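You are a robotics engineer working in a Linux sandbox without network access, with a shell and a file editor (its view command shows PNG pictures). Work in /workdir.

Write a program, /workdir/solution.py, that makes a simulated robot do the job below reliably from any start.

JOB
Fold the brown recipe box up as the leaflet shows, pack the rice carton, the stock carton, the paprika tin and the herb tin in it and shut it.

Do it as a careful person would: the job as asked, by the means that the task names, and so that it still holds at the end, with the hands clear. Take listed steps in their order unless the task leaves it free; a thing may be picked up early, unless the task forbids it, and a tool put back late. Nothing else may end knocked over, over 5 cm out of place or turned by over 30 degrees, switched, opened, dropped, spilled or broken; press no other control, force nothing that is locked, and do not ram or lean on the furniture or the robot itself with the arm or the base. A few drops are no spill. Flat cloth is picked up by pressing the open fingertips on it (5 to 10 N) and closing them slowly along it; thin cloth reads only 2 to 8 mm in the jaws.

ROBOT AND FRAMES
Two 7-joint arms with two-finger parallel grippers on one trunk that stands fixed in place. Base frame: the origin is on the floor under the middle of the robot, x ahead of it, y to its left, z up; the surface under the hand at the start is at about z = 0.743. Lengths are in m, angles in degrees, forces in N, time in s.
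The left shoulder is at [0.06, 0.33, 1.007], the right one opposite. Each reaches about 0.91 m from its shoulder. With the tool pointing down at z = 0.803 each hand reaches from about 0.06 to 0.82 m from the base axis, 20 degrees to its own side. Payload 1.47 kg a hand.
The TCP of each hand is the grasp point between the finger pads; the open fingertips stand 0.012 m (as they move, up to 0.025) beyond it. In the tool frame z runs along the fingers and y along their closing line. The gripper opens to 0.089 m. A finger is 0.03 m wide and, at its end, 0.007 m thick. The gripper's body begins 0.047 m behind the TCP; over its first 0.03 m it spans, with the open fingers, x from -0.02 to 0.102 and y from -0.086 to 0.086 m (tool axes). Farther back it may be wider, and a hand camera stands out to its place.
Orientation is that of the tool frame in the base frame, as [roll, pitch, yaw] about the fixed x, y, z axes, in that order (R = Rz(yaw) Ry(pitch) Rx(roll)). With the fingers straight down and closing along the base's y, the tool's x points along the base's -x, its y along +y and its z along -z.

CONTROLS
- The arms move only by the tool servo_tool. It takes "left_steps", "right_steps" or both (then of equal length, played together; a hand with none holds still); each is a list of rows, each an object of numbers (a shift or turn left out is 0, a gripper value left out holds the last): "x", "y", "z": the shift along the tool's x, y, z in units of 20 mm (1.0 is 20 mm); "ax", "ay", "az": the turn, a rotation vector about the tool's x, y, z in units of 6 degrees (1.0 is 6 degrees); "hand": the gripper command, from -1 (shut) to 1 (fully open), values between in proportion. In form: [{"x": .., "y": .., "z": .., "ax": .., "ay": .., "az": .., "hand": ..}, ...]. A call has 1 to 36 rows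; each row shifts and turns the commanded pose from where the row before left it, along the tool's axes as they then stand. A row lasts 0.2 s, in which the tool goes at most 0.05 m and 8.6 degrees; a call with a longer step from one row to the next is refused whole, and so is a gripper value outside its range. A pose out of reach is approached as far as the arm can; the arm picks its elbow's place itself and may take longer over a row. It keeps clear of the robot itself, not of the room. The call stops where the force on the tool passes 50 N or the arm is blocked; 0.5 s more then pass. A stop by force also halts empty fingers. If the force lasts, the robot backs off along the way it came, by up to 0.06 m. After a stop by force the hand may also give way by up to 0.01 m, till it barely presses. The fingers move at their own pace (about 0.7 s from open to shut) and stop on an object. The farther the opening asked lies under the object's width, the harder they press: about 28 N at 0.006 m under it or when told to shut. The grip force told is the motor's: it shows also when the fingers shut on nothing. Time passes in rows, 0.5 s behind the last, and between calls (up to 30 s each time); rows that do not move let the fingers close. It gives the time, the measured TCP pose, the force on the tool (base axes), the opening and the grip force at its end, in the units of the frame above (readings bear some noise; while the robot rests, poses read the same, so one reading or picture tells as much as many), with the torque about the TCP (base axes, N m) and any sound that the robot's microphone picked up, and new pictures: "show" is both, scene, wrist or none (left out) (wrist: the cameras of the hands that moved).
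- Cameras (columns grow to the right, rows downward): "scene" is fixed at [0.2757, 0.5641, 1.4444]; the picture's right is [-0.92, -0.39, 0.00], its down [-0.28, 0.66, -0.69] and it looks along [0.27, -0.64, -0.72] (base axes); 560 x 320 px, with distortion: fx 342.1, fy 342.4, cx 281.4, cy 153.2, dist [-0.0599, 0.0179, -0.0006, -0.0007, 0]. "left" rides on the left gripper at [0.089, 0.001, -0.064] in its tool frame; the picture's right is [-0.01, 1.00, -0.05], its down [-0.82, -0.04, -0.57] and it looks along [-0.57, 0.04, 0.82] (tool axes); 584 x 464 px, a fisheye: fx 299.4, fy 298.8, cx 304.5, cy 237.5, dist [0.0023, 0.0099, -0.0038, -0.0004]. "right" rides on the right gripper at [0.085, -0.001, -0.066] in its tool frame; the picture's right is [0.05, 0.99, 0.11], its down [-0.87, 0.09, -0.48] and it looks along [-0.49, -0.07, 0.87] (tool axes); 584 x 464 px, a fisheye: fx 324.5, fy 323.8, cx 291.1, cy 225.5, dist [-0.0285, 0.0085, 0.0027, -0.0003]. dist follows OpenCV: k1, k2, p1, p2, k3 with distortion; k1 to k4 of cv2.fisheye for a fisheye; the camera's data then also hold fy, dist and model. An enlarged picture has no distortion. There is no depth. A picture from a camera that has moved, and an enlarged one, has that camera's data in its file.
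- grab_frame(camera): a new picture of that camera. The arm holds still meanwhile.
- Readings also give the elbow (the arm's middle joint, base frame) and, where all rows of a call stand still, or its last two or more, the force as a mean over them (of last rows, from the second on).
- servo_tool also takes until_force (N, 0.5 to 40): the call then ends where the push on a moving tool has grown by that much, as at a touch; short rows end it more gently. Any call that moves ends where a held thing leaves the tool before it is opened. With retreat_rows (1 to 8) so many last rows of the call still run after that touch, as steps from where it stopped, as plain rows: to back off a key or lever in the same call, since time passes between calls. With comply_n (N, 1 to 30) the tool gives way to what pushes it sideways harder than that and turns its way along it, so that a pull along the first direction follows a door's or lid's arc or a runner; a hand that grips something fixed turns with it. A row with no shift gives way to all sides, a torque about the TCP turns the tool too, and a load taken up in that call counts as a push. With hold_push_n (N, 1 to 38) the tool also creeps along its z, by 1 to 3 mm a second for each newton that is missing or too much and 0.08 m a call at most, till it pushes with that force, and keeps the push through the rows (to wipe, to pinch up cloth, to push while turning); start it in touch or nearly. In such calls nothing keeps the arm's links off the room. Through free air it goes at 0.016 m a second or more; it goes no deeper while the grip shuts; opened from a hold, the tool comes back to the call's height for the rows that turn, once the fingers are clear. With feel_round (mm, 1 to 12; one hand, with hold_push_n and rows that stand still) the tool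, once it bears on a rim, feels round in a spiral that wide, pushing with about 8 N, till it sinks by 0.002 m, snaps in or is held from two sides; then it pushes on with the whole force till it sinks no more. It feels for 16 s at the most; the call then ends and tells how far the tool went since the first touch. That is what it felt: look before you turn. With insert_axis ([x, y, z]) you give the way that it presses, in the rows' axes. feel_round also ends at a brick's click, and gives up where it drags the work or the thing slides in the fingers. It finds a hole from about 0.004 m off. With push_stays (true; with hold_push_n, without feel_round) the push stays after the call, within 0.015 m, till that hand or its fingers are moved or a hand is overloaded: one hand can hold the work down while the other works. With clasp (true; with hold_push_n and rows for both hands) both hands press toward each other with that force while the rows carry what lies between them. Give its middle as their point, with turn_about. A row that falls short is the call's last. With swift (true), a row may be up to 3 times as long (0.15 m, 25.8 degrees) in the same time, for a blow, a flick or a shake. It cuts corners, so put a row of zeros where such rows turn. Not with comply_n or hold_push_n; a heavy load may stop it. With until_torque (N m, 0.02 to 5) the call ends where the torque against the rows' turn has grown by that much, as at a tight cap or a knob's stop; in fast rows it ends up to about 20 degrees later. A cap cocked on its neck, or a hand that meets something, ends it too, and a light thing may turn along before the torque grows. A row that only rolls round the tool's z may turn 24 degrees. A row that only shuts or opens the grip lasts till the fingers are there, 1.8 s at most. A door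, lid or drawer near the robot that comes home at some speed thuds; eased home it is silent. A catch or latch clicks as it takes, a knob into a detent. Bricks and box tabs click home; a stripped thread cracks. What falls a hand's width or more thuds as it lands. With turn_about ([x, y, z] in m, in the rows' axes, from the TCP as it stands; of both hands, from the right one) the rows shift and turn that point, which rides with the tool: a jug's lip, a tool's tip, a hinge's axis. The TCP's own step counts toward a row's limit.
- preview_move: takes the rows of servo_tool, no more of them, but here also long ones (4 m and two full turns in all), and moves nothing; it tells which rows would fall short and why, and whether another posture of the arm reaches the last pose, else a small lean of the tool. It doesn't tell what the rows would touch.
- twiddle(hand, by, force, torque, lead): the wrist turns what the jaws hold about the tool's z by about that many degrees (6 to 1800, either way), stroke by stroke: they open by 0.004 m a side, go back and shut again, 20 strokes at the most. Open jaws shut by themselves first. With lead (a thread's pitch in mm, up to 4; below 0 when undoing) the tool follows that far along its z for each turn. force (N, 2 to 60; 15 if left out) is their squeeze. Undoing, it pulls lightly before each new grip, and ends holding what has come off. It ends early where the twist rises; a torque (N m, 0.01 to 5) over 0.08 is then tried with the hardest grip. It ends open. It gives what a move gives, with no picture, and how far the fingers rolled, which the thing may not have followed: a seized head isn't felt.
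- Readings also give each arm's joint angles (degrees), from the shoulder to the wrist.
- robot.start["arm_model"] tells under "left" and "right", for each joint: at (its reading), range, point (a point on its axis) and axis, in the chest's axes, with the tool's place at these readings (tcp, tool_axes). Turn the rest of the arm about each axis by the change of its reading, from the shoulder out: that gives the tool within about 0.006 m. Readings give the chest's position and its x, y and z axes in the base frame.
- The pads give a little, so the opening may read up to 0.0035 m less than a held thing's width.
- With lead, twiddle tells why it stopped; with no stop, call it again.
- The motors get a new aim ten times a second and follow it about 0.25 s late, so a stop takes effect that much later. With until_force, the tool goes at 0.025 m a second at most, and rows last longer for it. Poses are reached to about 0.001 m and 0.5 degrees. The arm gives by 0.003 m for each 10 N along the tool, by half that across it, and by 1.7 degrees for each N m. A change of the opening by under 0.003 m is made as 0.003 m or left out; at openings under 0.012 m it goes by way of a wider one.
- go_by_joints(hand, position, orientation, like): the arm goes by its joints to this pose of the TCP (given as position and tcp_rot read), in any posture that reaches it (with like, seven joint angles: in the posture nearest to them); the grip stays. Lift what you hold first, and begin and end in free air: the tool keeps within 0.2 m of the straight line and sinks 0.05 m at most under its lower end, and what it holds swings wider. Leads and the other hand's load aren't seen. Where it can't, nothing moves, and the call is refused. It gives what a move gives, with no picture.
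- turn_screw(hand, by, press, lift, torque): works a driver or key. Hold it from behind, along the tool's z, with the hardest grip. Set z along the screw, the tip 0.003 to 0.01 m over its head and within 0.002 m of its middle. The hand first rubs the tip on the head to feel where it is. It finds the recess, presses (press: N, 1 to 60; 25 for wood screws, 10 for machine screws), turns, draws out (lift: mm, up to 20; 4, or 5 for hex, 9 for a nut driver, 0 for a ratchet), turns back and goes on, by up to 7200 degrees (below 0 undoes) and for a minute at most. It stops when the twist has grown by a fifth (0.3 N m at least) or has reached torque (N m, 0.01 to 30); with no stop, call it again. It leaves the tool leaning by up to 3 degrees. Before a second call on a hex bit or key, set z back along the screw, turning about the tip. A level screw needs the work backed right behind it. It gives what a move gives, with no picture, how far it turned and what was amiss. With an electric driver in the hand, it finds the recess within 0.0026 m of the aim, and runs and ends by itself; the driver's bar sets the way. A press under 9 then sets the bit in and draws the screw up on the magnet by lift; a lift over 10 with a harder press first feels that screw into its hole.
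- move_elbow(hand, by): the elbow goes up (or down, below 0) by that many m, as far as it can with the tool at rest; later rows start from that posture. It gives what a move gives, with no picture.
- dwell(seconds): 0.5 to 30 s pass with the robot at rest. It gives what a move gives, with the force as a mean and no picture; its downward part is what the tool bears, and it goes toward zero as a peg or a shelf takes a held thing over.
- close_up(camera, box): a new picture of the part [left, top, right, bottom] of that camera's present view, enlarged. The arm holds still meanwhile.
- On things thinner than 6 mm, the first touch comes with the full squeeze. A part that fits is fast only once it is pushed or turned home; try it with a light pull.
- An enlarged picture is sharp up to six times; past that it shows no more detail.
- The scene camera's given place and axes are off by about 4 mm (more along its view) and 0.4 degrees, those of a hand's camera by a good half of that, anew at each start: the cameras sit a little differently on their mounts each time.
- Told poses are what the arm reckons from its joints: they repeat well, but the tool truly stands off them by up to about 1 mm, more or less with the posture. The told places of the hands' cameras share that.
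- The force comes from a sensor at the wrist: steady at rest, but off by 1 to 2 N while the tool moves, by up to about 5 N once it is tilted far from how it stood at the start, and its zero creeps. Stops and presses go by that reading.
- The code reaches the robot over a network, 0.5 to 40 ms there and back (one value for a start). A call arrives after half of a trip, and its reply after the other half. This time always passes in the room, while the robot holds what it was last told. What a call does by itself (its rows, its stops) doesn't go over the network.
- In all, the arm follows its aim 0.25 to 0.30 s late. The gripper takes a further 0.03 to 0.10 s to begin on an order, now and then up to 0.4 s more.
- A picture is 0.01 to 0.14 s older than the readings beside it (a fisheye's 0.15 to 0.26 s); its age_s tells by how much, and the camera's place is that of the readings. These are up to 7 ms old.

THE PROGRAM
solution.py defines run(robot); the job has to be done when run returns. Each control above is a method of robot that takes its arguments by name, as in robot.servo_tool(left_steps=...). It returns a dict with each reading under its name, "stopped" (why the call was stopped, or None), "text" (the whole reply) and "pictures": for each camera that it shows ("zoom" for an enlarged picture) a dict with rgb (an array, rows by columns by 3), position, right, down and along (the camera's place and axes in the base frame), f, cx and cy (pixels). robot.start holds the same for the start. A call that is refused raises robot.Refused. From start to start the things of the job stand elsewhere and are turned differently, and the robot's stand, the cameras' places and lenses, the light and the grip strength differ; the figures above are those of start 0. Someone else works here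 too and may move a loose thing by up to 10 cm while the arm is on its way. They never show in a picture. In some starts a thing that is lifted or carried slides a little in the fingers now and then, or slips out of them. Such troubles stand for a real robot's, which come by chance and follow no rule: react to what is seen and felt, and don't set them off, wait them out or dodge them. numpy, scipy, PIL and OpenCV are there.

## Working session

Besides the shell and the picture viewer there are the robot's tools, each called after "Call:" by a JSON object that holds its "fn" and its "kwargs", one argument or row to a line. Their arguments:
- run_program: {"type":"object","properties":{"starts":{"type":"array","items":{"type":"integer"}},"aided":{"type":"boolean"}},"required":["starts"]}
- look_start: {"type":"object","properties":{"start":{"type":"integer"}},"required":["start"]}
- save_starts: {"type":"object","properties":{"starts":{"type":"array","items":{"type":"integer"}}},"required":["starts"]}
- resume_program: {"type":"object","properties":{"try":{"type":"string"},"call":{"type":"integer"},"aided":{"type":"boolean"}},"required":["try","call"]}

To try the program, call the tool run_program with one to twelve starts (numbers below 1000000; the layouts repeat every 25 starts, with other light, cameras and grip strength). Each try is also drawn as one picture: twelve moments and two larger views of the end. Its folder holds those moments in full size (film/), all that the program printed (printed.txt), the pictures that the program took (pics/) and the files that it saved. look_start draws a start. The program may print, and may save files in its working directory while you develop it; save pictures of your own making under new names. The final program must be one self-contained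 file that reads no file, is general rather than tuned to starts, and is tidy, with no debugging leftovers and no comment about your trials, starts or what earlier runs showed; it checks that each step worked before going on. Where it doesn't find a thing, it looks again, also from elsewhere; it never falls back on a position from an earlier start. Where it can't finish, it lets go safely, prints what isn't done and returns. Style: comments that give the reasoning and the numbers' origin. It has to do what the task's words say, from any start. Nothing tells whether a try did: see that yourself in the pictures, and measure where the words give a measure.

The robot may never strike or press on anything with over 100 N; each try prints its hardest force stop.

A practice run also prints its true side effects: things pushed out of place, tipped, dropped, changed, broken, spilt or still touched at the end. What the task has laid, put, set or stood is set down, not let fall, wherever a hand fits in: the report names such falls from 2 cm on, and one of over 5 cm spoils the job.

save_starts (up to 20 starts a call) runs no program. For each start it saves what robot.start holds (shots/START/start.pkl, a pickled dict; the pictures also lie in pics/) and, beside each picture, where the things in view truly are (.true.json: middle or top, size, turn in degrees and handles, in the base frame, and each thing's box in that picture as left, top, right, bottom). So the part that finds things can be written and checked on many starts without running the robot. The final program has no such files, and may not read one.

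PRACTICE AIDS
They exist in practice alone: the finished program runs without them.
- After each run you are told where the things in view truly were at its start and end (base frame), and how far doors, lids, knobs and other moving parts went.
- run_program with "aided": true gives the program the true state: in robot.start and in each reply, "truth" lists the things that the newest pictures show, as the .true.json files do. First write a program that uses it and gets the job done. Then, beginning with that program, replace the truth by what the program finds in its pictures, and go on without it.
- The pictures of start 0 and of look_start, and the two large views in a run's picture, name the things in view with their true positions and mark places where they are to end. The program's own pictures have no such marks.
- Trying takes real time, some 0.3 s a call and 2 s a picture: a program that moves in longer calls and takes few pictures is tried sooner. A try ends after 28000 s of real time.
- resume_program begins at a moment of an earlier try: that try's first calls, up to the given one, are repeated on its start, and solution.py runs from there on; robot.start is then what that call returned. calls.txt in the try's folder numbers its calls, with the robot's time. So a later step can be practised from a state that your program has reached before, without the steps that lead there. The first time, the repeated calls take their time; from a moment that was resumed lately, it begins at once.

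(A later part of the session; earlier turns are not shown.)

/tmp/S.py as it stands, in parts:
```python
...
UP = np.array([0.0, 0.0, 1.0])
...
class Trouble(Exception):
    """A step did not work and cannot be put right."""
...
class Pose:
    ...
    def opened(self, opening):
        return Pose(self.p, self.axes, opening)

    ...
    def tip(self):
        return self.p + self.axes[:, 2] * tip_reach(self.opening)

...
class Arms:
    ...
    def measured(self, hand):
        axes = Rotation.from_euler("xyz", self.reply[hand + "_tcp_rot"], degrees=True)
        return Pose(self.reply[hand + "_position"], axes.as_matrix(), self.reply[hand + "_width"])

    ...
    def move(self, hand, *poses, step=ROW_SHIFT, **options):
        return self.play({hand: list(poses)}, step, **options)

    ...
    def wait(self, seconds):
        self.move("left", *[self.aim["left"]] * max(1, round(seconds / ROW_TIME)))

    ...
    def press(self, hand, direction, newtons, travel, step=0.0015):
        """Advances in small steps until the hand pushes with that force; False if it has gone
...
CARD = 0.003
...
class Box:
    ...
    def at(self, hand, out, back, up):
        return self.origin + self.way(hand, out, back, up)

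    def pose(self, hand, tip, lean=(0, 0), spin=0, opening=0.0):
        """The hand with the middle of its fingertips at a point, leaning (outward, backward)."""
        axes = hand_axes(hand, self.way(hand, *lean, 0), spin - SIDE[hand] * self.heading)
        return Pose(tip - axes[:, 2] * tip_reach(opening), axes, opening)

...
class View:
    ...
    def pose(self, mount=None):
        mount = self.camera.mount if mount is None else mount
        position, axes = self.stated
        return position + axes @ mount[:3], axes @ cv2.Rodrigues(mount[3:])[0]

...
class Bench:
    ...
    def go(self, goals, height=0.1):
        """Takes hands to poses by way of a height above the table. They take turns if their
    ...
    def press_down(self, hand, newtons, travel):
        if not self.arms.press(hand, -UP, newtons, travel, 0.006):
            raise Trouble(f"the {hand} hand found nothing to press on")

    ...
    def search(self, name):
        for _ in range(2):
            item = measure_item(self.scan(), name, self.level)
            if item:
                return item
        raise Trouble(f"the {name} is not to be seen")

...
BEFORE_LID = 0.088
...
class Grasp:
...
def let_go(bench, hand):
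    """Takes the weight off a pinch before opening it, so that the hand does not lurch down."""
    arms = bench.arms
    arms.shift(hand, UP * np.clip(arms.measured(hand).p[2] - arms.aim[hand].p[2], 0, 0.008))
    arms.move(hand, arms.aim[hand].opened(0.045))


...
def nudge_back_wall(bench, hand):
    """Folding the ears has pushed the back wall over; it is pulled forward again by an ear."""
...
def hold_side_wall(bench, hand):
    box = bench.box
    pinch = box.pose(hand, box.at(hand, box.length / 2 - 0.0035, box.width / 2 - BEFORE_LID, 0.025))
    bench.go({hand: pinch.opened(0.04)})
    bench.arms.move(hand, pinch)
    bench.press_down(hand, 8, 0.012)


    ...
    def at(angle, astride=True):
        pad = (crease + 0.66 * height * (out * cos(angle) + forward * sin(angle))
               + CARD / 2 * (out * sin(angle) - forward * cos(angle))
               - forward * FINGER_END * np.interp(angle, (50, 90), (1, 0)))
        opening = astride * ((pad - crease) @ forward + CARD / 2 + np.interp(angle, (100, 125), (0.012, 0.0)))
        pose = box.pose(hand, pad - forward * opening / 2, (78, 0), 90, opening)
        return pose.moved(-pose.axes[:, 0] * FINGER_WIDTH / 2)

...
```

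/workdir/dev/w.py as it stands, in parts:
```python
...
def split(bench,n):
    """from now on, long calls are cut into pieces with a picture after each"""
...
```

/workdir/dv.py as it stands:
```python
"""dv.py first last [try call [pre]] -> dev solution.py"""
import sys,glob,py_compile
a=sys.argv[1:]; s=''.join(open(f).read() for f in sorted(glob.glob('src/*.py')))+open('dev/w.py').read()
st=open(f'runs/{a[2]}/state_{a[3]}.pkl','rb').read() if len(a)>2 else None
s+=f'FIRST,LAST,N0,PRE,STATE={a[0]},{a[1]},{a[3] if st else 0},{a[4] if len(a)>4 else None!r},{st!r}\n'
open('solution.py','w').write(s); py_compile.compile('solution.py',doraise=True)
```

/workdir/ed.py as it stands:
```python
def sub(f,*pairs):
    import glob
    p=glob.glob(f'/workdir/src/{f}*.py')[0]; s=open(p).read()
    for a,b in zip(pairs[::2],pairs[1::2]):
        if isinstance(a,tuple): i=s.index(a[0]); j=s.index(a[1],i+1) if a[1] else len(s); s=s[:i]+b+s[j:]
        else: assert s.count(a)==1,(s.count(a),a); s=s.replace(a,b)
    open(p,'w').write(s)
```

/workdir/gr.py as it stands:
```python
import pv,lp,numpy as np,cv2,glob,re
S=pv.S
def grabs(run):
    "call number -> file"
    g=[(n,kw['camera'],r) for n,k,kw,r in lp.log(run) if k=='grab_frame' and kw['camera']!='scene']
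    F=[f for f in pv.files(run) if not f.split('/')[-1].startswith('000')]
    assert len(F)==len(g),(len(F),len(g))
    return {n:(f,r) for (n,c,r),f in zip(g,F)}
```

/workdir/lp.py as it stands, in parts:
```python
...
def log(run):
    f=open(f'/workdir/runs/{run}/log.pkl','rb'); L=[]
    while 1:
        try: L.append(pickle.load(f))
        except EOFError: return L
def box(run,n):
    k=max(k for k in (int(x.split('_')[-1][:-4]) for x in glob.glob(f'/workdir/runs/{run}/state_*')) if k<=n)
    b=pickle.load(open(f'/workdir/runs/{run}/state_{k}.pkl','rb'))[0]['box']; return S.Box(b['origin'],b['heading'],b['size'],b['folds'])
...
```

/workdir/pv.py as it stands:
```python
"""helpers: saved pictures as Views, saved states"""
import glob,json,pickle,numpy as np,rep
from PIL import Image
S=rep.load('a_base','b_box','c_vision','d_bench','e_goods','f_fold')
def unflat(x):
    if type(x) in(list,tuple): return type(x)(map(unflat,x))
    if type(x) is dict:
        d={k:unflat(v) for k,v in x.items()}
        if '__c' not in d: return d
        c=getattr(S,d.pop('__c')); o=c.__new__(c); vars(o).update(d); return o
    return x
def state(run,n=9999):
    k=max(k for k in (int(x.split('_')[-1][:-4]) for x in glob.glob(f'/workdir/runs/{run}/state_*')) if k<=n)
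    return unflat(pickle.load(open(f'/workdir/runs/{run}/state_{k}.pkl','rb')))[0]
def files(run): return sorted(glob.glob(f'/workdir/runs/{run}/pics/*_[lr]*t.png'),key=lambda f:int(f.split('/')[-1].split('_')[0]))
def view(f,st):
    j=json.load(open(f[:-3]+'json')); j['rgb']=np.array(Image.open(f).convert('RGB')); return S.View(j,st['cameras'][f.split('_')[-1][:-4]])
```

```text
The box is folded, packed and shut.

start 216: the program ran to its end; ended at 886 s after 435 calls; force stops 0; side effects: none; picture: runs/056_start216/film.png
truly, at the start (base frame, m): brown recipe box middle [0.437, 0.144, 0.735], turned -84.0 degrees; rice carton middle [0.381, 0.431, 0.748], turned -116.0 degrees; brown recipe box inside top [0.441, 0.145, 0.736], turned -84.0 degrees; stock carton middle [0.629, 0.39, 0.745], turned 0.0 degrees; paprika tin middle [0.628, -0.096, 0.747], turned -134.0 degrees; herb tin middle [0.479, -0.181, 0.747], turned -118.0 degrees; brown recipe box right wall top middle [0.455, -0.023, 0.735], turned to 0.0 degrees (shut 90.0, open 0.0); brown recipe box right inner wall middle [0.458, -0.055, 0.735], turned to 0.0 degrees (shut 90.0, open 0.0); brown recipe box right outer wall middle [0.451, 0.01, 0.735], turned to 0.0 degrees (shut 90.0, open 0.0); brown recipe box right back ear middle [0.553, 0.022, 0.735], turned to 0.0 degrees (shut 90.0, open 0.0); brown recipe box left inner wall middle [0.415, 0.344, 0.735], turned to 0.0 degrees (shut 90.0, open 0.0); brown recipe box right front ear middle [0.35, 0.0, 0.735], turned to -0.0 degrees (shut 90.0, open 0.0); brown recipe box left wall top middle [0.418, 0.311, 0.735], turned to 0.0 degrees (shut 90.0, open 0.0); brown recipe box left back ear middle [0.523, 0.289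, 0.735], turned to 0.0 degrees (shut 90.0, open 0.0); brown recipe box left outer wall middle [0.422, 0.278, 0.735], turned to 0.0 degrees (shut 90.0, open 0.0); brown recipe box back wall middle [0.539, 0.156, 0.735], turned to -0.0 degrees (shut 90.0, open 0.0)
truly, at the end (base frame, m): brown recipe box left wall top middle [0.476, 0.144, 0.794], turned to 93.3 degrees (shut 90.0, open 0.0); brown recipe box right wall top middle [0.494, -0.058, 0.795], turned to 88.7 degrees (shut 90.0, open 0.0); brown recipe box left lid wing middle [0.477, 0.134, 0.77], turned to 93.7 degrees (shut 90.0, open 0.0); brown recipe box right lid wing middle [0.493, -0.049, 0.77], turned to 93.1 degrees (shut 90.0, open 0.0); brown recipe box left outer wall middle [0.476, 0.147, 0.765], turned to 89.6 degrees (shut 90.0, open 0.0); brown recipe box left inner wall middle [0.477, 0.14, 0.765], turned to 86.0 degrees (shut 90.0, open 0.0); brown recipe box right outer wall middle [0.494, -0.062, 0.765], turned to 89.5 degrees (shut 90.0, open 0.0); brown recipe box right inner wall middle [0.493, -0.055, 0.765], turned to 90.6 degrees (shut 90.0, open 0.0); brown recipe box lid middle [0.486, 0.043, 0.792], turned to 91.5 degrees (shut 90.0, open 0.0); brown recipe box front wall middle [0.412, 0.036, 0.764], turned to 89.7 degrees (shut 90.0, open 0.0); brown recipe box tuck flap middle [0.415, 0.037, 0.763], turned to 88.0 degrees (shut 90.0, open 0.0); brown recipe box back wall middle [0.558, 0.049, 0.765], turned to 90.4 degrees (shut 90.0, open 0.0)
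truly, parts that move: brown recipe box right wall top turns from 90 (shut) to 0 (open) degrees: 0 at the start, 0 to 88.8 on the way, 88.7 at the end; brown recipe box right inner wall turns from 90 (shut) to 0 (open) degrees: 0 at the start, 0 to 110.3 on the way, 90.6 at the end; brown recipe box right outer wall turns from 90 (shut) to 0 (open) degrees: 0 at the start, 0 to 91.3 on the way, 89.5 at the end; brown recipe box right back ear turns from 90 (shut) to 0 (open) degrees: 0 at the start, -0.2 to 144.8 on the way, 89.6 at the end; brown recipe box left inner wall turns from 90 (shut) to 0 (open) degrees: 0 at the start, 0 to 109.5 on the way, 86 at the end; brown recipe box right front ear turns from 90 (shut) to 0 (open) degrees: -0 at the start, -0 to 163.9 on the way, 89.6 at the end; brown recipe box left wall top turns from 90 (shut) to 0 (open) degrees: 0 at the start, 0 to 93.8 on the way, 93.3 at the end; brown recipe box left back ear turns from 90 (shut) to 0 (open) degrees: 0 at the start, -0.2 to 148.9 on the way, 89.6 at the end
Stopped: the tuck flap does not go in. Not done: shutting the lid.

start 217: the program ran to its end; ended at 741 s after 380 calls; force stops 0; side effects: none; picture: runs/056_start217/film.png
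truly, at the start (base frame, m): brown recipe box middle [0.533, -0.005, 0.747], turned -92.0 degrees; rice carton middle [0.68, 0.239, 0.76], turned 43.0 degrees; brown recipe box inside top [0.537, -0.005, 0.748], turned -92.0 degrees; stock carton middle [0.523, 0.287, 0.758], turned 111.0 degrees; paprika tin middle [0.487, -0.311, 0.76], turned -54.0 degrees; herb tin middle [0.61, -0.268, 0.76], turned -85.0 degrees; brown recipe box right wall top middle [0.528, -0.184, 0.747], turned to 0.0 degrees (shut 90.0, open 0.0); brown recipe box right inner wall middle [0.527, -0.218, 0.747], turned to 0.0 degrees (shut 90.0, open 0.0); brown recipe box right outer wall middle [0.529, -0.148, 0.747], turned to 0.0 degrees (shut 90.0, open 0.0); brown recipe box right front ear middle [0.432, -0.139, 0.747], turned to -0.0 degrees (shut 90.0, open 0.0); brown recipe box right back ear middle [0.626, -0.145, 0.747], turned to 0.0 degrees (shut 90.0, open 0.0); brown recipe box front wall middle [0.435, -0.002, 0.747], turned to 0.0 degrees (shut 90.0, open 0.0); brown recipe box back wall middle [0.632, -0.008, 0.747], turned to -0.0 degrees (shut 90.0, open 0.0); brown recipe box right lid wing middle [0.726, -0.135, 0.747], turned to 0.0 degrees (shut 90.0, open 0.0); brown recipe box left front ear middle [0.441, 0.135, 0.747], turned to -0.0 degrees (shut 90.0, open 0.0); brown recipe box lid middle [0.728, -0.011, 0.747], turned to 0.0 degrees (shut 90.0, open 0.0)
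truly, at the end (base frame, m): brown recipe box left wall top middle [0.494, 0.12, 0.811], turned to 89.2 degrees (shut 90.0, open 0.0); brown recipe box right wall top middle [0.489, -0.095, 0.811], turned to 92.9 degrees (shut 90.0, open 0.0); brown recipe box left lid wing middle [0.494, 0.11, 0.785], turned to 94.3 degrees (shut 90.0, open 0.0); brown recipe box right lid wing middle [0.489, -0.086, 0.785], turned to 91.8 degrees (shut 90.0, open 0.0); brown recipe box left outer wall middle [0.494, 0.124, 0.779], turned to 89.6 degrees (shut 90.0, open 0.0); brown recipe box left inner wall middle [0.494, 0.117, 0.78], turned to 90.2 degrees (shut 90.0, open 0.0); brown recipe box right outer wall middle [0.489, -0.098, 0.779], turned to 89.6 degrees (shut 90.0, open 0.0); brown recipe box right inner wall middle [0.489, -0.091, 0.779], turned to 86.5 degrees (shut 90.0, open 0.0); brown recipe box lid middle [0.492, 0.013, 0.809], turned to 91.5 degrees (shut 90.0, open 0.0); brown recipe box front wall middle [0.425, 0.015, 0.779], turned to 89.3 degrees (shut 90.0, open 0.0); brown recipe box tuck flap middle [0.428, 0.014, 0.778], turned to 88.1 degrees (shut 90.0, open 0.0); brown recipe box back wall middle [0.557, 0.011, 0.779], turned to 90.6 degrees (shut 90.0, open 0.0)
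truly, parts that move: brown recipe box right wall top turns from 90 (shut) to 0 (open) degrees: 0 at the start, 0 to 94.1 on the way, 92.9 at the end; brown recipe box right inner wall turns from 90 (shut) to 0 (open) degrees: 0 at the start, 0 to 110.2 on the way, 86.5 at the end; brown recipe box right outer wall turns from 90 (shut) to 0 (open) degrees: 0 at the start, 0 to 90.4 on the way, 89.6 at the end; brown recipe box right front ear turns from 90 (shut) to 0 (open) degrees: -0 at the start, -0 to 166 on the way, 89.6 at the end; brown recipe box right back ear turns from 90 (shut) to 0 (open) degrees: 0 at the start, 0 to 145.8 on the way, 89.6 at the end; brown recipe box front wall turns from 90 (shut) to 0 (open) degrees: 0 at the start, -4.1 to 126.2 on the way, 89.3 at the end; brown recipe box back wall turns from 90 (shut) to 0 (open) degrees: -0 at the start, -0.8 to 132.9 on the way, 90.6 at the end; brown recipe box right lid wing turns from 90 (shut) to 0 (open) degrees: 0 at the start, 0 to 171 on the way, 91.8 at the end
The box is folded, packed and shut.

start 219: the program ran to its end; ended at 759 s after 391 calls; force stops 0; side effects: none; picture: runs/056_start219/film.png
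truly, at the start (base frame, m): brown recipe box middle [0.537, -0.017, 0.747], turned -98.0 degrees; rice carton middle [0.594, 0.266, 0.761], turned -103.0 degrees; brown recipe box inside top [0.541, -0.017, 0.748], turned -98.0 degrees; stock carton middle [0.676, -0.252, 0.759], turned 14.0 degrees; paprika tin middle [0.739, 0.218, 0.76], turned -77.0 degrees; herb tin middle [0.468, -0.339, 0.76], turned -78.0 degrees; brown recipe box left front ear middle [0.457, 0.121, 0.747], turned to -0.0 degrees (shut 90.0, open 0.0); brown recipe box left outer wall middle [0.556, 0.114, 0.747], turned to 0.0 degrees (shut 90.0, open 0.0); brown recipe box left wall top middle [0.561, 0.15, 0.747], turned to 0.0 degrees (shut 90.0, open 0.0); brown recipe box left inner wall middle [0.567, 0.186, 0.747], turned to 0.0 degrees (shut 90.0, open 0.0); brown recipe box front wall middle [0.437, -0.002, 0.747], turned to 0.0 degrees (shut 90.0, open 0.0); brown recipe box right front ear middle [0.42, -0.126, 0.747], turned to -0.0 degrees (shut 90.0, open 0.0); brown recipe box right inner wall middle [0.506, -0.22, 0.747], turned to 0.0 degrees (shut 90.0, open 0.0); brown recipe box right wall top middle [0.512, -0.184, 0.747], turned to 0.0 degrees (shut 90.0, open 0.0); brown recipe box right outer wall middle [0.517, -0.147, 0.747], turned to 0.0 degrees (shut 90.0, open 0.0); brown recipe box left back ear middle [0.653, 0.092, 0.747], turned to 0.0 degrees (shut 90.0, open 0.0)
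truly, at the end (base frame, m): brown recipe box right wall top middle [0.51, -0.12, 0.814], turned to 86.5 degrees (shut 90.0, open 0.0); brown recipe box left wall top middle [0.525, 0.07, 0.814], turned to 92.7 degrees (shut 90.0, open 0.0); brown recipe box left lid wing middle [0.525, 0.062, 0.786], turned to 90.6 degrees (shut 90.0, open 0.0); brown recipe box right lid wing middle [0.511, -0.111, 0.786], turned to 90.9 degrees (shut 90.0, open 0.0); brown recipe box left outer wall middle [0.526, 0.073, 0.781], turned to 89.6 degrees (shut 90.0, open 0.0); brown recipe box right outer wall middle [0.51, -0.123, 0.781], turned to 89.6 degrees (shut 90.0, open 0.0); brown recipe box right inner wall middle [0.511, -0.116, 0.781], turned to 92.8 degrees (shut 90.0, open 0.0); brown recipe box left inner wall middle [0.525, 0.066, 0.781], turned to 86.6 degrees (shut 90.0, open 0.0); brown recipe box lid middle [0.519, -0.025, 0.812], turned to 91.3 degrees (shut 90.0, open 0.0); brown recipe box front wall middle [0.451, -0.02, 0.78], turned to 89.4 degrees (shut 90.0, open 0.0); brown recipe box tuck flap middle [0.454, -0.02, 0.779], turned to 88.3 degrees (shut 90.0, open 0.0); brown recipe box back wall middle [0.584, -0.03, 0.781], turned to 90.8 degrees (shut 90.0, open 0.0)
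truly, parts that move: brown recipe box left front ear turns from 90 (shut) to 0 (open) degrees: -0 at the start, -0 to 164.3 on the way, 89.6 at the end; brown recipe box left outer wall turns from 90 (shut) to 0 (open) degrees: 0 at the start, 0 to 90.6 on the way, 89.6 at the end; brown recipe box left wall top turns from 90 (shut) to 0 (open) degrees: 0 at the start, 0 to 94 on the way, 92.7 at the end; brown recipe box left inner wall turns from 90 (shut) to 0 (open) degrees: 0 at the start, 0 to 110.2 on the way, 86.6 at the end; brown recipe box front wall turns from 90 (shut) to 0 (open) degrees: 0 at the start, -4.9 to 128.2 on the way, 89.4 at the end; brown recipe box right front ear turns from 90 (shut) to 0 (open) degrees: -0 at the start, -0 to 163.1 on the way, 89.6 at the end; brown recipe box right inner wall turns from 90 (shut) to 0 (open) degrees: 0 at the start, 0 to 110.6 on the way, 92.8 at the end; brown recipe box right wall top turns from 90 (shut) to 0 (open) degrees: 0 at the start, 0 to 87.9 on the way, 86.5 at the end
The box is folded, packed and shut.

start 221: the program ran to its end; ended at 799 s after 425 calls; force stops 0; side effects: none; picture: runs/056_start221/film.png
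truly, at the start (base frame, m): brown recipe box middle [0.581, -0.066, 0.742], turned 43.0 degrees; rice carton middle [0.513, 0.318, 0.756], turned -69.0 degrees; brown recipe box inside top [0.578, -0.062, 0.744], turned 43.0 degrees; stock carton middle [0.528, -0.298, 0.754], turned -74.0 degrees; paprika tin middle [0.724, -0.253, 0.756], turned -69.0 degrees; herb tin middle [0.746, 0.292, 0.756], turned -127.0 degrees; brown recipe box right lid wing middle [0.527, 0.162, 0.742], turned to 0.0 degrees (shut 90.0, open 0.0); brown recipe box lid middle [0.444, 0.082, 0.742], turned to 0.0 degrees (shut 90.0, open 0.0); brown recipe box tuck flap middle [0.378, 0.153, 0.742], turned to 0.0 degrees (shut 90.0, open 0.0); brown recipe box right back ear middle [0.611, 0.099, 0.742], turned to 0.0 degrees (shut 90.0, open 0.0); brown recipe box left inner wall middle [0.435, -0.202, 0.742], turned to 0.0 degrees (shut 90.0, open 0.0); brown recipe box left wall top middle [0.458, -0.18, 0.742], turned to 0.0 degrees (shut 90.0, open 0.0); brown recipe box left outer wall middle [0.482, -0.158, 0.742], turned to 0.0 degrees (shut 90.0, open 0.0); brown recipe box back wall middle [0.512, 0.009, 0.742], turned to -0.0 degrees (shut 90.0, open 0.0); brown recipe box left back ear middle [0.415, -0.084, 0.742], turned to 0.0 degrees (shut 90.0, open 0.0); brown recipe box left front ear middle [0.552, -0.231, 0.742], turned to -0.0 degrees (shut 90.0, open 0.0)
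truly, at the end (base frame, m): brown recipe box right wall top middle [0.497, -0.082, 0.801], turned to 92.8 degrees (shut 90.0, open 0.0); brown recipe box left wall top middle [0.498, 0.123, 0.801], turned to 92.9 degrees (shut 90.0, open 0.0); brown recipe box right lid wing middle [0.497, -0.073, 0.777], turned to 91.1 degrees (shut 90.0, open 0.0); brown recipe box left lid wing middle [0.498, 0.113, 0.777], turned to 94.0 degrees (shut 90.0, open 0.0); brown recipe box right outer wall middle [0.497, -0.085, 0.772], turned to 89.5 degrees (shut 90.0, open 0.0); brown recipe box left outer wall middle [0.498, 0.126, 0.772], turned to 89.5 degrees (shut 90.0, open 0.0); brown recipe box right inner wall middle [0.497, -0.078, 0.772], turned to 86.5 degrees (shut 90.0, open 0.0); brown recipe box left inner wall middle [0.497, 0.119, 0.772], turned to 86.4 degrees (shut 90.0, open 0.0); brown recipe box front wall middle [0.425, 0.021, 0.772], turned to 89.6 degrees (shut 90.0, open 0.0); brown recipe box lid middle [0.498, 0.02, 0.799], turned to 91.4 degrees (shut 90.0, open 0.0); brown recipe box tuck flap middle [0.428, 0.021, 0.771], turned to 88.2 degrees (shut 90.0, open 0.0); brown recipe box back wall middle [0.569, 0.02, 0.772], turned to 90.5 degrees (shut 90.0, open 0.0)
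truly, parts that move: brown recipe box right lid wing turns from 90 (shut) to 0 (open) degrees: 0 at the start, 0 to 169.2 on the way, 91.1 at the end; brown recipe box lid turns from 90 (shut) to 0 (open) degrees: 0 at the start, -1.9 to 91.4 on the way, 91.4 at the end; brown recipe box tuck flap turns from 90 (shut) to 0 (open) degrees: 0 at the start, -0.2 to 104.8 on the way, 88.2 at the end; brown recipe box right back ear turns from 90 (shut) to 0 (open) degrees: 0 at the start, -0.2 to 147.4 on the way, 89.6 at the end; brown recipe box left inner wall turns from 90 (shut) to 0 (open) degrees: 0 at the start, 0 to 109.3 on the way, 86.4 at the end; brown recipe box left wall top turns from 90 (shut) to 0 (open) degrees: 0 at the start, 0 to 97.8 on the way, 92.9 at the end; brown recipe box left outer wall turns from 90 (shut) to 0 (open) degrees: 0 at the start, -0.1 to 90.4 on the way, 89.5 at the end; brown recipe box back wall turns from 90 (shut) to 0 (open) degrees: -0 at the start, -0.8 to 134 on the way, 90.5 at the end
The box is folded, packed and shut.
```

```bash
cd /workdir; python sm.py 056 | cut -c1-200; grep -n -E '> (roll_side_in|seat_tabs|stand_side_up)' runs/056_start205/dev.txt runs/056_start209/dev.txt | cut -d: -f3 | tr '\n' ' '
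```

```text
205 218 445s |LASkASkslsl|W|E|S  Stopped: the right hand found nothing to press on
207 371 732s |LASkslsl|W|E|S|P/kv/kv/ppkv/k|G|Ztk  OK
209 195 413s |LASksl|W|E|S  Stopped: the right hand found nothing to press on
210 347 651s |LASkASkslsl|W|E|S|P/kv/kv/kv/pppppppp  Stopped: the rice carton could not be packed
211 367 751s |LASkASksl|W|E|S|P/kv/kv/kv/kD|G|Ztk  OK
213 414 796s |LASkslsl|W|E|S|P/kv/pypkv/ppkv/kD|G|Ztk ['279:herb  moved 42'] OK
214 413 814s |LASppkASkslsl|W|E|S|P/kv/kv/kv/kD|G|Ztk  OK
215 429 842s |LASpppkASkASkslsl|W|E|S|P/kv/kv/kv/kD|G|Ztk  OK
216 435 886s |LASkASkslsl|W|E|S|P/kv/kv/kv/kD|G|Ztktktk  Stopped: the tuck flap does not go in
217 380 740s |LASkASkslsl|W|E|S|P/kv/kv/kv/kD|G|Ztk  OK
219 391 758s |LASkASksl|W|E|S|P/pyyppkv/kv/kv/kD|G|Ztk ['220:thud'] OK
221 425 798s |LASkslslslslslsl|W|E|S|P/kv/kv/kv/kD|G|Ztk  OK
[161 357s] > stand_side_up right [169 378s] > roll_side_in right [180 392s] > stand_side_up left [188 410s] > roll_side_in left [197 423s] > seat_tabs left [206 432s] > seat_tabs right [141 327s] > stand_side_up right [149 347s] > roll_side_in right [160 362s] > stand_side_up left [166 379s] > roll_side_in left [175 392s] > seat_tabs left [184 400s] > seat_tabs right 
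```

```bash
cd /workdir && python lp.py 056_start205 172 181 r | cut -c1-90; python lp.py 056_start205 203 210 r | cut -c1-100; python lp.py 056_start209 152 160 r | cut -c1-90; python lp.py 056_start209 181 187 r | cut -c1-100; python - <<'E'
import glob,re,lp
for d in sorted(glob.glob('runs/05[16]_*')):
    t=open(d+'/dev.txt').read(); n=int(re.search(r'\[(\d+) \d+s\] > seat_tabs right',t)[1]); m=int(re.search(r'\[(\d+) \d+s\] > stand_side_up left',t)[1])
    L={i:(k,r) for i,k,kw,r in lp.log(d[5:])}; B=lp.box(d[5:],n)
    T={x['name'][17:]:x.get('now') for x in L[m][1].get('truth') or []}
    print(d[14:],'H %.0f'%(B.height*1000),'w %.1f g%.0f'%(L[n-2][1]['right_width']*1000,L[n-2][1]['right_grasp_force']),T.get('right wall top'),T.get('right inner wall'),[(i-n,r['heard'].count('click')) for i,(k,r) in L.items() if 'click' in str(r.get('heard',''))],end=' | ')
E
```

```text
[208.6 133.   66.8] [479.6  45.7 750.5] 6.5
172 384s 10r |R 92.6 -22.1 16.1 w29.6 g2 F 0.7 1.0 3.3  
173 386s 5r |R 101.4 -23.0 16.2 w12.0 g4 F -1.5 0.1 -1.4  
174 387s 1r |R 103.0 -23.0 16.4 w9.2 g25 F -0.0 -0.4 -2.3  
175 387s 1r |R 102.8 -21.9 14.6 w9.2 g26 F 3.2 -0.2 2.8  
176 388s 1r |R 102.8 -21.9 14.6 w9.2 g26 F 5.2 -2.2 8.6  
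177 389s 1r |R 101.4 -21.8 14.7 w9.6 g25 F 1.4 -2.2 7.3  
178 390s 1r |R 101.1 -21.6 14.7 w9.2 g25 F 1.0 -2.1 7.6  
179 392s 6r |R 101.0 -21.5 14.6 w9.2 g25 F 1.2 -0.9 7.4  
181 397s 21r |R 100.5 -21.4 14.4 w9.2 g25 F 0.0 -0.6 6.8  
[208.6 133.   66.8] [479.6  45.7 750.5] 6.5
203 429s 1r |R 99.3 -18.3 13.9 w9.2 g26 F -0.5 1.1 7.0  
204 430s 1r |R 99.4 -18.3 13.9 w9.2 g26 F 0.5 0.1 9.0  
205 430s 1r |R 100.8 -19.6 14.6 w9.2 g26 F -0.6 0.2 -0.1  
206 432s 1r |R 100.4 -19.1 17.0 w45.2 g0 F -0.6 0.1 0.2  
207 434s 4r |R 98.4 -11.7 78.4 w10.0 g28 F -0.6 -0.1 -3.3  
208 435s 0r |R 97.9 -11.6 78.7 w10.0 g28 F -1.3 -0.9 -3.1  
209 436s 1r |R 98.5 -13.4 77.8 w10.0 g28 F -1.8 0.3 -3.2  
210 437s 1r |R 98.4 -13.2 72.9 w9.6 g28 F -0.4 -0.4 -1.9  
[197.5 137.9  65.4] [524.2 -40.1 739.1] -4.7
152 354s 10r |R 85.3 -17.1 20.9 w30.8 g7 F 2.1 0.4 13.3  
153 356s 5r |R 95.8 -19.8 16.7 w12.9 g11 F 0.2 -0.9 2.5  
154 357s 1r |R 97.6 -19.4 15.9 w9.4 g21 F 2.1 -0.0 0.3  
155 357s 1r |R 97.3 -19.1 15.9 w9.4 g21 F 4.1 -1.9 7.2  
156 358s 1r |R 95.4 -18.9 16.0 w9.4 g21 F 1.6 -0.8 5.8  
157 359s 1r |R 95.2 -18.9 16.0 w9.4 g21 F 1.2 -0.2 5.3  
158 361s 6r |R 95.1 -18.8 16.0 w9.4 g21 F 1.7 -0.9 6.3  
159 362s 1r |R 95.1 -18.8 16.0 w9.4 g21 F 0.9 -0.1 5.3  
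[197.5 137.9  65.4] [524.2 -40.1 739.1] -4.7
181 397s 1r |R 94.4 -17.4 15.7 w9.4 g21 F 0.3 0.2 6.8  
182 398s 1r |R 94.4 -17.4 15.7 w9.4 g21 F 0.6 -1.1 8.1  
183 399s 1r |R 95.0 -18.5 15.8 w9.4 g21 F -0.5 0.4 0.0  
184 400s 1r |R 94.9 -18.5 17.6 w45.2 g0 F -0.8 -0.3 0.4  
185 402s 5r |R 92.3 -11.2 75.6 w10.5 g27 F -2.3 -1.0 -4.4  
186 404s 0r |R 91.8 -11.2 76.0 w10.5 g26 F -2.7 -0.7 -4.1  
187 404s 1r |R 91.1 -11.6 70.8 w9.7 g25 F -3.2 -1.5 -3.2  
200 H 63 w 9.4 g18 70.4 109.7 [(-6, 2), (3, 2)] | 201 H 64 w 9.2 g19 70.2 109.8 [(-6, 2), (3, 2)] | 202 H 64 w 9.2 g28 71.2 108.9 [(-5, 2), (4, 2)] | 203 H 67 w 9.2 g28 70.6 109.5 [(-5, 2), (4, 2)] | 204 H 58 w 9.3 g15 69.9 110.1 [(-5, 2), (3, 2)] | 206 H 59 w 9.1 g18 70.7 109.3 [(-5, 2), (4, 2)] | 222 H 59 w 9.3 g19 71.1 109.0 [(-5, 2), (4, 2)] | 223 H 66 w 9.2 g23 69.3 110.7 [(-5, 2), (3, 2)] | 205 H 67 w 9.2 g26 67.7 112.3 [(-5, 2)] | 207 H 60 w 9.2 g28 69.4 110.7 [(-5, 2), (4, 2)] | 209 H 65 w 9.4 g21 59.7 119.9 [(-5, 2)] | 210 H 66 w 9.2 g16 70.7 109.3 [(-5, 2), (4, 2)] | 211 H 67 w 9.2 g28 70.3 109.8 [(-5, 2), (4, 2)] | 213 H 62 w 9.1 g18 71.1 109.0 [(-5, 2), (3, 2)] | 214 H 64 w 9.1 g28 71.7 108.4 [(-5, 2), (3, 2)] | 215 H 64 w 9.4 g26 72.0 108.2 [(-5, 2), (3, 2)] | 216 H 60 w 9.2 g28 69.9 110.2 [(-5, 2), (5, 2)] | 217 H 64 w 9.4 g28 70.4 109.6 [(-6, 2), (4, 2)] | 219 H 67 w 9.2 g19 69.5 110.6 [(-5, 2), (4, 2)] | 221 H 59 w 9.1 g23 71.5 108.7 [(-5, 2), (4, 2)] | 
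```

```bash
cd /workdir && python - <<'E'
from ed import sub
sub('f_',
'''def roll_side_in(bench, hand):
''','''def flatten_top(bench, hand):
    """The top strip's two creases share the bend as their strengths happen to be. If the strip
    stays steep, the tabs pass over their slots without catching; so it is pressed flat first."""
    arms, box, resting = bench.arms, bench.box, bench.arms.aim[hand]
    above = box.pose(hand, box.at(hand, box.length / 2 - 0.007, box.width / 2 - BEFORE_LID, box.height + 0.012))
    arms.move(hand, above, step=0.012)
    bench.press_down(hand, 24, 0.024)
    arms.move(hand, above, resting, step=0.007)


def roll_side_in(bench, hand):
''',
('def seat_tabs(','def fold_sides'),'''def hold_side_wall(bench, hand):
    box = bench.box
    pinch = box.pose(hand, box.at(hand, box.length / 2 - 0.0035, box.width / 2 - BEFORE_LID, 0.018))
    bench.go({hand: pinch.opened(0.07)})
    bench.arms.move(hand, pinch)
    bench.press_down(hand, 8, 0.012)


def seat_tabs(bench, hand, clicks):
    """Lets go of the wall and presses on its top, harder and harder, until its two tabs have
    clicked into the floor, which makes so many clicks in all. The hand then stays to hold the box."""
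    arms, box = bench.arms, bench.box
    top = box.at(hand, box.length / 2 - 0.007, box.width / 2 - BEFORE_LID + 0.008, box.height + CARD)
    for attempt in range(3):
        if attempt:
            hold_side_wall(bench, hand)
            arms.wait(4)
        let_go(bench, hand)
        bench.go({hand: box.pose(hand, top + UP * 0.009)}, 0.09)
        for newtons in (25, 33, 40):
            if not arms.press(hand, -UP, newtons, 0.024, 0.006):
                break
            # Two clicks may sound as one; a wall that still stands on a tab is 3 mm too high.
            if arms.heard.count("click") + (arms.measured(hand).tip[2] < top[2] + 0.001) >= clicks:
                bench.press_down(hand, 10, 0.005)
                return
    raise Trouble(f"the tabs of the {hand} side wall are not in their slots")


''',
'''        roll_side_in(bench, hand)
        let_go(bench, "left")
    seat_tabs(bench, "left")
    let_go(bench, "right")
    seat_tabs(bench, "right")
''','''        clicks[hand] = bench.arms.heard.count("click")
        flatten_top(bench, hand)
        roll_side_in(bench, hand)
        if hand == "right":
            let_go(bench, "left")
    seat_tabs(bench, "left", clicks["left"] + 2)
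    seat_tabs(bench, "right", clicks["right"] + 4)
''',
'''    nudge_back_wall(bench, "left")
''','''    nudge_back_wall(bench, "left")
    clicks = {}
''')
E
grep '> fold_sides' runs/056_start209/dev.txt runs/056_start205/dev.txt; python dv.py 4 4 056_start209 $(grep '> fold_sides' runs/056_start209/dev.txt | sed -E 's/\[([0-9]+) .*/\1/'); sed -n '/> pack_item rice/,$p' runs/056_start210/dev.txt | head -8 | sed -E 's/array//g; s/ +/ /g' | cut -c1-170
```

```text
runs/056_start209/dev.txt:[126 288s] > fold_sides
runs/056_start205/dev.txt:[145 318s] > fold_sides
[276 569s] > pack_item rice carton
[278 573s] > pick rice carton
[280 576s] item rice carton (([581.1, 377. ]), ([110. , 56.3, 32.9])) err (([ 0.1, -1. ]), 0, ([3. , 2.3, 1.9]))
[286 584s] > pick rice carton
[288 585s] item rice carton (([581.1, 376.7]), ([110. , 56.3, 32.9])) err (([ 0.1, -1.3]), 0, ([3. , 2.3, 1.9]))
[294 592s] > pick rice carton
[296 594s] item rice carton (([581. , 376.4]), ([110. , 56.2, 32.8])) err (([ 1. , -1.6]), 0, ([3. , 2.2, 1.8]))
[302 601s] > pick rice carton
```

Call:
{"fn": "resume_program", "kwargs": {
  "try": "056_start209",
  "call": 126,
  "aided": true
}}

```text
start 209: the program ran to its end; ended at 468 s after 114 calls; force stops 0; side effects: none; picture: runs/057_start209/film.png
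truly, at the start (base frame, m): brown recipe box middle [0.55, -0.055, 0.74], turned -100.0 degrees; rice carton middle [0.606, 0.207, 0.754], turned -107.0 degrees; brown recipe box inside top [0.554, -0.055, 0.742], turned -100.0 degrees; stock carton middle [0.714, -0.392, 0.752], turned 128.0 degrees; paprika tin middle [0.53, -0.419, 0.753], turned -84.0 degrees; herb tin middle [0.792, 0.104, 0.753], turned -112.0 degrees; brown recipe box left front ear middle [0.473, 0.086, 0.74], turned to -0.0 degrees (shut 90.0, open 0.0); brown recipe box left outer wall middle [0.572, 0.075, 0.74], turned to 0.0 degrees (shut 90.0, open 0.0); brown recipe box left wall top middle [0.578, 0.11, 0.74], turned to 0.0 degrees (shut 90.0, open 0.0); brown recipe box left inner wall middle [0.584, 0.145, 0.74], turned to 0.0 degrees (shut 90.0, open 0.0); brown recipe box front wall middle [0.45, -0.037, 0.74], turned to 0.0 degrees (shut 90.0, open 0.0); brown recipe box left back ear middle [0.67, 0.052, 0.74], turned to 0.0 degrees (shut 90.0, open 0.0); brown recipe box right front ear middle [0.43, -0.161, 0.74], turned to -0.0 degrees (shut 90.0, open 0.0); brown recipe box right wall top middle [0.522, -0.219, 0.74], turned to 0.0 degrees (shut 90.0, open 0.0); brown recipe box right inner wall middle [0.516, -0.254, 0.74], turned to 0.0 degrees (shut 90.0, open 0.0); brown recipe box right outer wall middle [0.528, -0.184, 0.74], turned to 0.0 degrees (shut 90.0, open 0.0)
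truly, at the end (base frame, m): brown recipe box middle [0.528, 0.003, 0.74], turned -95.0 degrees; rice carton middle [0.701, 0.192, 0.754], turned 173.0 degrees; brown recipe box inside top [0.532, 0.003, 0.742], turned -95.0 degrees; stock carton middle [0.714, -0.392, 0.752], turned 128.0 degrees; paprika tin middle [0.53, -0.419, 0.753], turned -84.0 degrees; herb tin middle [0.792, 0.104, 0.753], turned -112.0 degrees; brown recipe box right lid wing middle [0.586, -0.114, 0.875], turned to 9.5 degrees (shut 90.0, open 0.0); brown recipe box lid middle [0.6, -0.003, 0.873], turned to 0.1 degrees (shut 90.0, open 0.0); brown recipe box left lid wing middle [0.61, 0.108, 0.875], turned to 0.0 degrees (shut 90.0, open 0.0); brown recipe box left wall top middle [0.537, 0.098, 0.806], turned to 87.3 degrees (shut 90.0, open 0.0); brown recipe box right inner wall middle [0.514, -0.15, 0.792], turned to 25.7 degrees (shut 90.0, open 0.0); brown recipe box tuck flap middle [0.602, -0.003, 0.969], turned to -0.0 degrees (shut 90.0, open 0.0); brown recipe box right front ear middle [0.478, -0.097, 0.773], turned to 71.2 degrees (shut 90.0, open 0.0); brown recipe box left inner wall middle [0.536, 0.094, 0.774], turned to 92.1 degrees (shut 90.0, open 0.0); brown recipe box left outer wall middle [0.537, 0.101, 0.773], turned to 89.6 degrees (shut 90.0, open 0.0); brown recipe box left front ear middle [0.498, 0.102, 0.773], turned to 89.6 degrees (shut 90.0, open 0.0)
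truly, parts that move: brown recipe box left front ear turns from 90 (shut) to 0 (open) degrees: -0 at the start, -0 to 163.9 on the way, 89.6 at the end; brown recipe box left outer wall turns from 90 (shut) to 0 (open) degrees: 0 at the start, 0 to 90.4 on the way, 89.6 at the end; brown recipe box left wall top turns from 90 (shut) to 0 (open) degrees: 0 at the start, 0 to 98.1 on the way, 87.3 at the end; brown recipe box left inner wall turns from 90 (shut) to 0 (open) degrees: 0 at the start, 0 to 109.3 on the way, 92.1 at the end; brown recipe box front wall turns from 90 (shut) to 0 (open) degrees: 0 at the start, -5 to 127.1 on the way, 87.3 at the end; brown recipe box left back ear turns from 90 (shut) to 0 (open) degrees: 0 at the start, -0.1 to 148.7 on the way, 89.6 at the end; brown recipe box right front ear turns from 90 (shut) to 0 (open) degrees: -0 at the start, -0 to 164.8 on the way, 71.2 at the end; brown recipe box right wall top turns from 90 (shut) to 0 (open) degrees: 0 at the start, 0 to 126.4 on the way, 67.3 at the end
Stopped: the tabs of the right side wall are not in their slots. Not done: rolling the side walls in.
```

```bash
cd /workdir && python - <<'E'
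import glob,re,lp,numpy as np
R=[]
for d in sorted(glob.glob('runs/05[16]_*')):
    t=open(d+'/dev.txt').read(); L={i:(k,kw,r) for i,k,kw,r in lp.log(d[5:])}
    for n,name in re.findall(r'\[(\d+) \d+s\] > pick (\w+ \w+)',t):
        g=next(i for i in range(int(n)+1,int(n)+9) if L[i][0]=='grab_frame'); h=L[g][1]['camera']; T={x['name']:x for x in L[g][2]['truth']}
        k,kw,r=L[g+3]
        if name in T and k=='servo_tool' and 'until_force' in L[g+2][1]:
            aim=(kw[h+'_steps'][-1]['hand']+1)/2*89; w=T[name]['size'][0]*1000
            R.append((round(w-aim,1),round(r[h+'_grasp_force']),round(r[h+'_width']*1000-aim,1),d[14:]+name[0]))
R=sorted(set(R)); print(' '.join('%.1f:%d/%.1f'%r[:3]+(r[3] if r[1]<6 else '') for r in R[:14]+R[14::6]))
E
python lp.py 057_start209 148 168 r | cut -c1-80 | sed 's/ |R//' | paste - - 
```

```text
-20.7:0/-0.6219s 2.7:3/2.2210r 2.7:4/2.2210r 2.7:5/1.8210r 2.8:4/2.3210r 2.8:5/1.9210r 2.8:5/2.3210r 3.1:17/2.5 3.2:11/2.8 3.3:9/2.8 3.3:10/2.9 3.4:0/-0.5214r 3.4:8/3.1 3.4:9/2.9 3.4:9/3.0 3.6:8/3.0 3.8:18/3.4 4.1:11/3.1 4.2:0/0.4215r 4.3:14/4.0 4.4:19/4.4 4.7:10/4.1 5.0:0/-0.1213h 5.0:13/3.8 5.1:18/4.3 5.2:18/5.0 5.3:18/4.9 5.5:16/5.5 5.6:16/5.6 5.9:16/5.5 6.4:18/5.1
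[197.5 137.9  65.4] [524.5 -41.7 739.1] -5.2	148 347s 31r 59.7 -18.8 79.3 w0.0 g23 F 1.6 -0.3 2.0  
149 348s 3r 92.3 -19.3 78.5 w0.0 g22 F -0.0 0.1 1.9  	150 349s 1r 92.6 -19.3 74.3 w0.0 g23 F -0.3 -0.5 5.5  
151 350s 1r 89.5 -19.5 73.3 w0.0 g23 F -0.9 -3.1 15.8  	152 351s 1r 87.8 -19.4 72.7 w0.0 g22 F -2.6 -5.1 21.0  
153 353s 8r 59.8 -19.6 79.3 w0.0 g23 F 0.3 -0.3 0.5  	154 355s 7r 86.2 -19.0 79.2 w56.6 g1 F -1.1 -0.1 1.5  
155 356s 5r 85.5 -18.8 61.0 w60.1 g1 F -0.7 -0.4 3.9  	156 360s 10r 86.4 -16.8 20.8 w30.8 g6 F 1.8 0.3 12.6  
157 361s 5r 96.7 -20.4 16.1 w12.5 g21 F 0.3 -0.5 1.5  	158 362s 1r 98.3 -19.6 16.0 w9.4 g27 F 1.9 -0.7 0.5  
159 363s 1r 97.7 -19.3 15.9 w9.4 g27 F 4.5 -2.0 7.1  	160 364s 1r 95.7 -19.4 15.8 w9.4 g28 F 2.3 -1.0 6.3  
161 365s 1r 95.2 -19.3 15.7 w9.4 g27 F 1.4 -0.7 5.4  	162 367s 6r 95.1 -19.2 15.7 w9.4 g27 F 1.3 -0.9 5.8  
164 372s 21r 95.0 -19.1 15.8 w9.4 g27 F 0.7 -1.0 7.0  	165 372s 1r 95.1 -19.0 15.8 w9.4 g28 F -0.4 0.4 3.2  
166 374s 5r 96.1 -18.5 36.3 w9.4 g27 F -0.7 -0.5 -1.1  	167 375s 2r 96.3 -18.3 36.1 w9.4 g27 F 0.3 -0.2 -1.0  
168 376s 1r 95.4 -18.2 16.0 w9.4 g27 F 0.7 0.1 -0.2  	
```

```bash
cd /workdir; python - <<'E'
import glob,re,lp
for d in sorted(glob.glob('runs/056_*')):
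    t=open(d+'/dev.txt').read(); L={i:(k,r) for i,k,kw,r in lp.log(d[5:])}; o=[]
    for h in('right','left'):
        m=int(re.search(r'\[(\d+) \d+s\] > stand_side_up '+h,t)[1]); T={x['name'][17:]:x.get('now') for x in L[m][1].get('truth') or []}
        o+=[T.get(k) for k in('front wall','back wall')]
    n=int(re.search(r'\[(\d+) \d+s\] > roll_side_in right',t)[1]); B=lp.box(d[5:],n)
    print(d[14:],'L%.0f'%(B.length*1000),*o,T.get('right wall top'),'Fz',L[n+3][1]['right_force'][2],end=' | ')
E
python - <<'E'
import gr,cv2,numpy as np
G=gr.grabs('056_start209'); H=gr.grabs('056_start219')
n=[k for k in sorted(H) if any(t['name'].endswith('right wall top') and t['now']>30 for t in H[k][1]['truth'])][0]
cv2.imwrite('v/a.png',np.hstack([cv2.resize(cv2.imread(f)[60:300,330:584],None,fx=2.6,fy=2.6,interpolation=cv2.INTER_CUBIC) for f in(G[160][0],H[n][0])]))
E
```

```text
205 L209 85.3 82.2 85.5 83.5 67.7 Fz 3.3 | 207 L210 85.2 83.5 85.1 83.9 69.4 Fz 1.4 | 209 L198 86.5 79.9 86.9 83.1 59.7 Fz 13.3 | 210 L223 85.2 85.5 84.9 85.1 70.7 Fz 2.5 | 211 L220 86.9 84.0 86.7 84.1 70.3 Fz 1.5 | 213 L221 85.7 86.3 85.2 85.9 71.1 Fz 3.2 | 214 L223 85.7 84.1 85.6 83.9 71.7 Fz 2.8 | 215 L227 86.6 84.9 86.2 84.8 72.0 Fz 3.3 | 216 L210 84.6 83.6 84.5 84.2 69.9 Fz 4.8 | 217 L222 84.9 85.9 84.6 85.5 70.4 Fz 2.9 | 219 L198 85.8 83.2 85.7 83.6 69.5 Fz 1.8 | 221 L212 87.0 87.6 86.5 87.1 71.5 Fz 1.4 | 
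```

View /workdir/v/a.png

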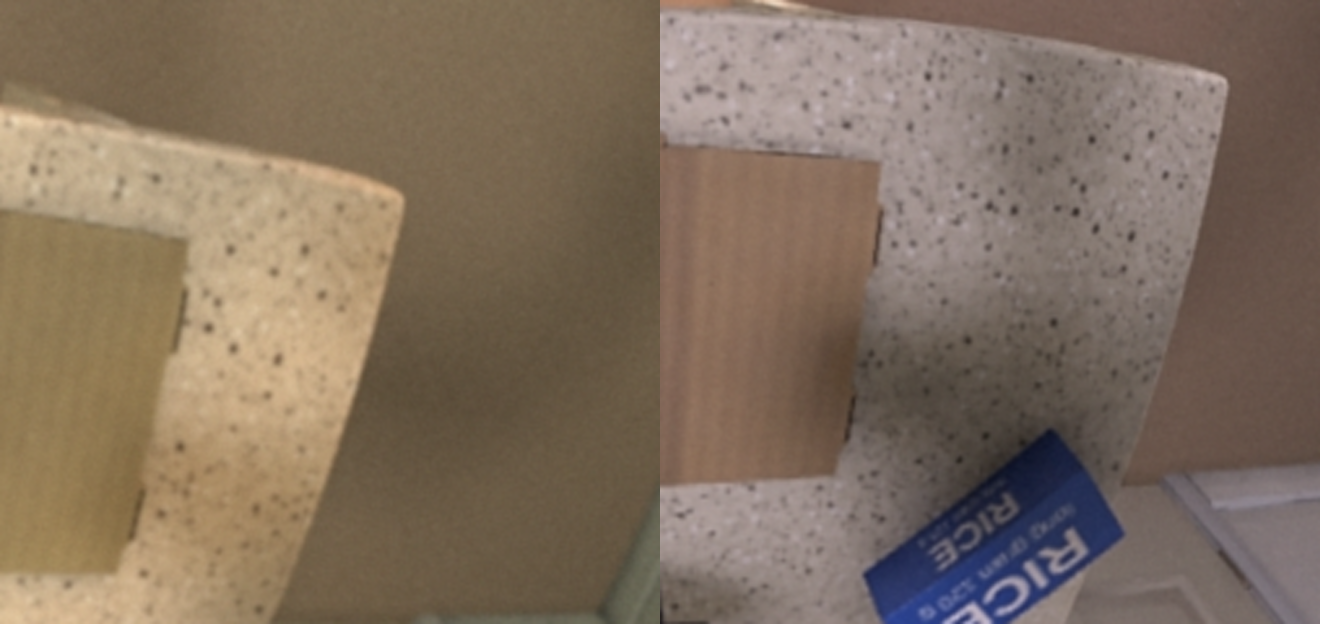

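```bash
cd /workdir; python - <<'E'
import glob,re,lp
for d in sorted(glob.glob('runs/05[16]_*')):
    t=open(d+'/dev.txt').read(); a,b,c=(t.index('> '+k) for k in('nudge_back','clamp_ears','stand_side_up'))
    def last(i):
        l=[x for x in t[:i].split('\n') if ' fit ' in x][-1]
        return '/'.join((re.search(k+r'=(\S+)',l) or [0,'?'])[1] for k in('front','back'))
    B=lp.box(d[5:],999)
    print(d[14:],'%.0f %.0f %.0f'%tuple(x*1000 for x in B.size),last(a),last(b),re.sub(r'\(.*?\)','',last(c)))
E
```

```text
200 212 132 63 75(+1)/? 75(+1)/? 84/84
201 217 145 64 76(+0)/? 76(+0)/? 87/85
202 226 136 64 76(+0)/? 76(+1)/? 85/84
203 217 133 67 76(+0)/? 76(+0)/? 87/84
204 224 138 58 75(-0)/? 75(-0)/? 84/85
206 202 147 59 75(+0)/? 75(+0)/? 84/86
222 212 134 59 75(+1)/? 75(+1)/? 85/86
223 203 133 66 76(+1)/? 76(+1)/? 85/83
205 209 133 67 76(+1)/? 76(+1)/? 85/82
207 210 140 60 76(+1)/? 75(+1)/? 85/84
209 198 138 65 76(+0)/? 76(+0)/? 86/80
210 223 145 66 75(+1)/? 75(+1)/? 85/86
211 220 146 67 76(+0)/? 76(+0)/? 87/84
213 221 140 62 75(+1)/? 75(+1)/? 86/86
214 223 137 64 76(+0)/? 76(+0)/? 86/84
215 227 126 64 75(+1)/? 75(+1)/? 87/85
216 210 147 60 76(+0)/? 76(+0)/? 85/84
217 222 132 64 75(+1)/? 75(+1)/? 85/86
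219 198 134 67 76(+1)/? 76(+0)/? 86/83
221 212 145 59 76(+0)/? 76(+0)/? 87/88
```

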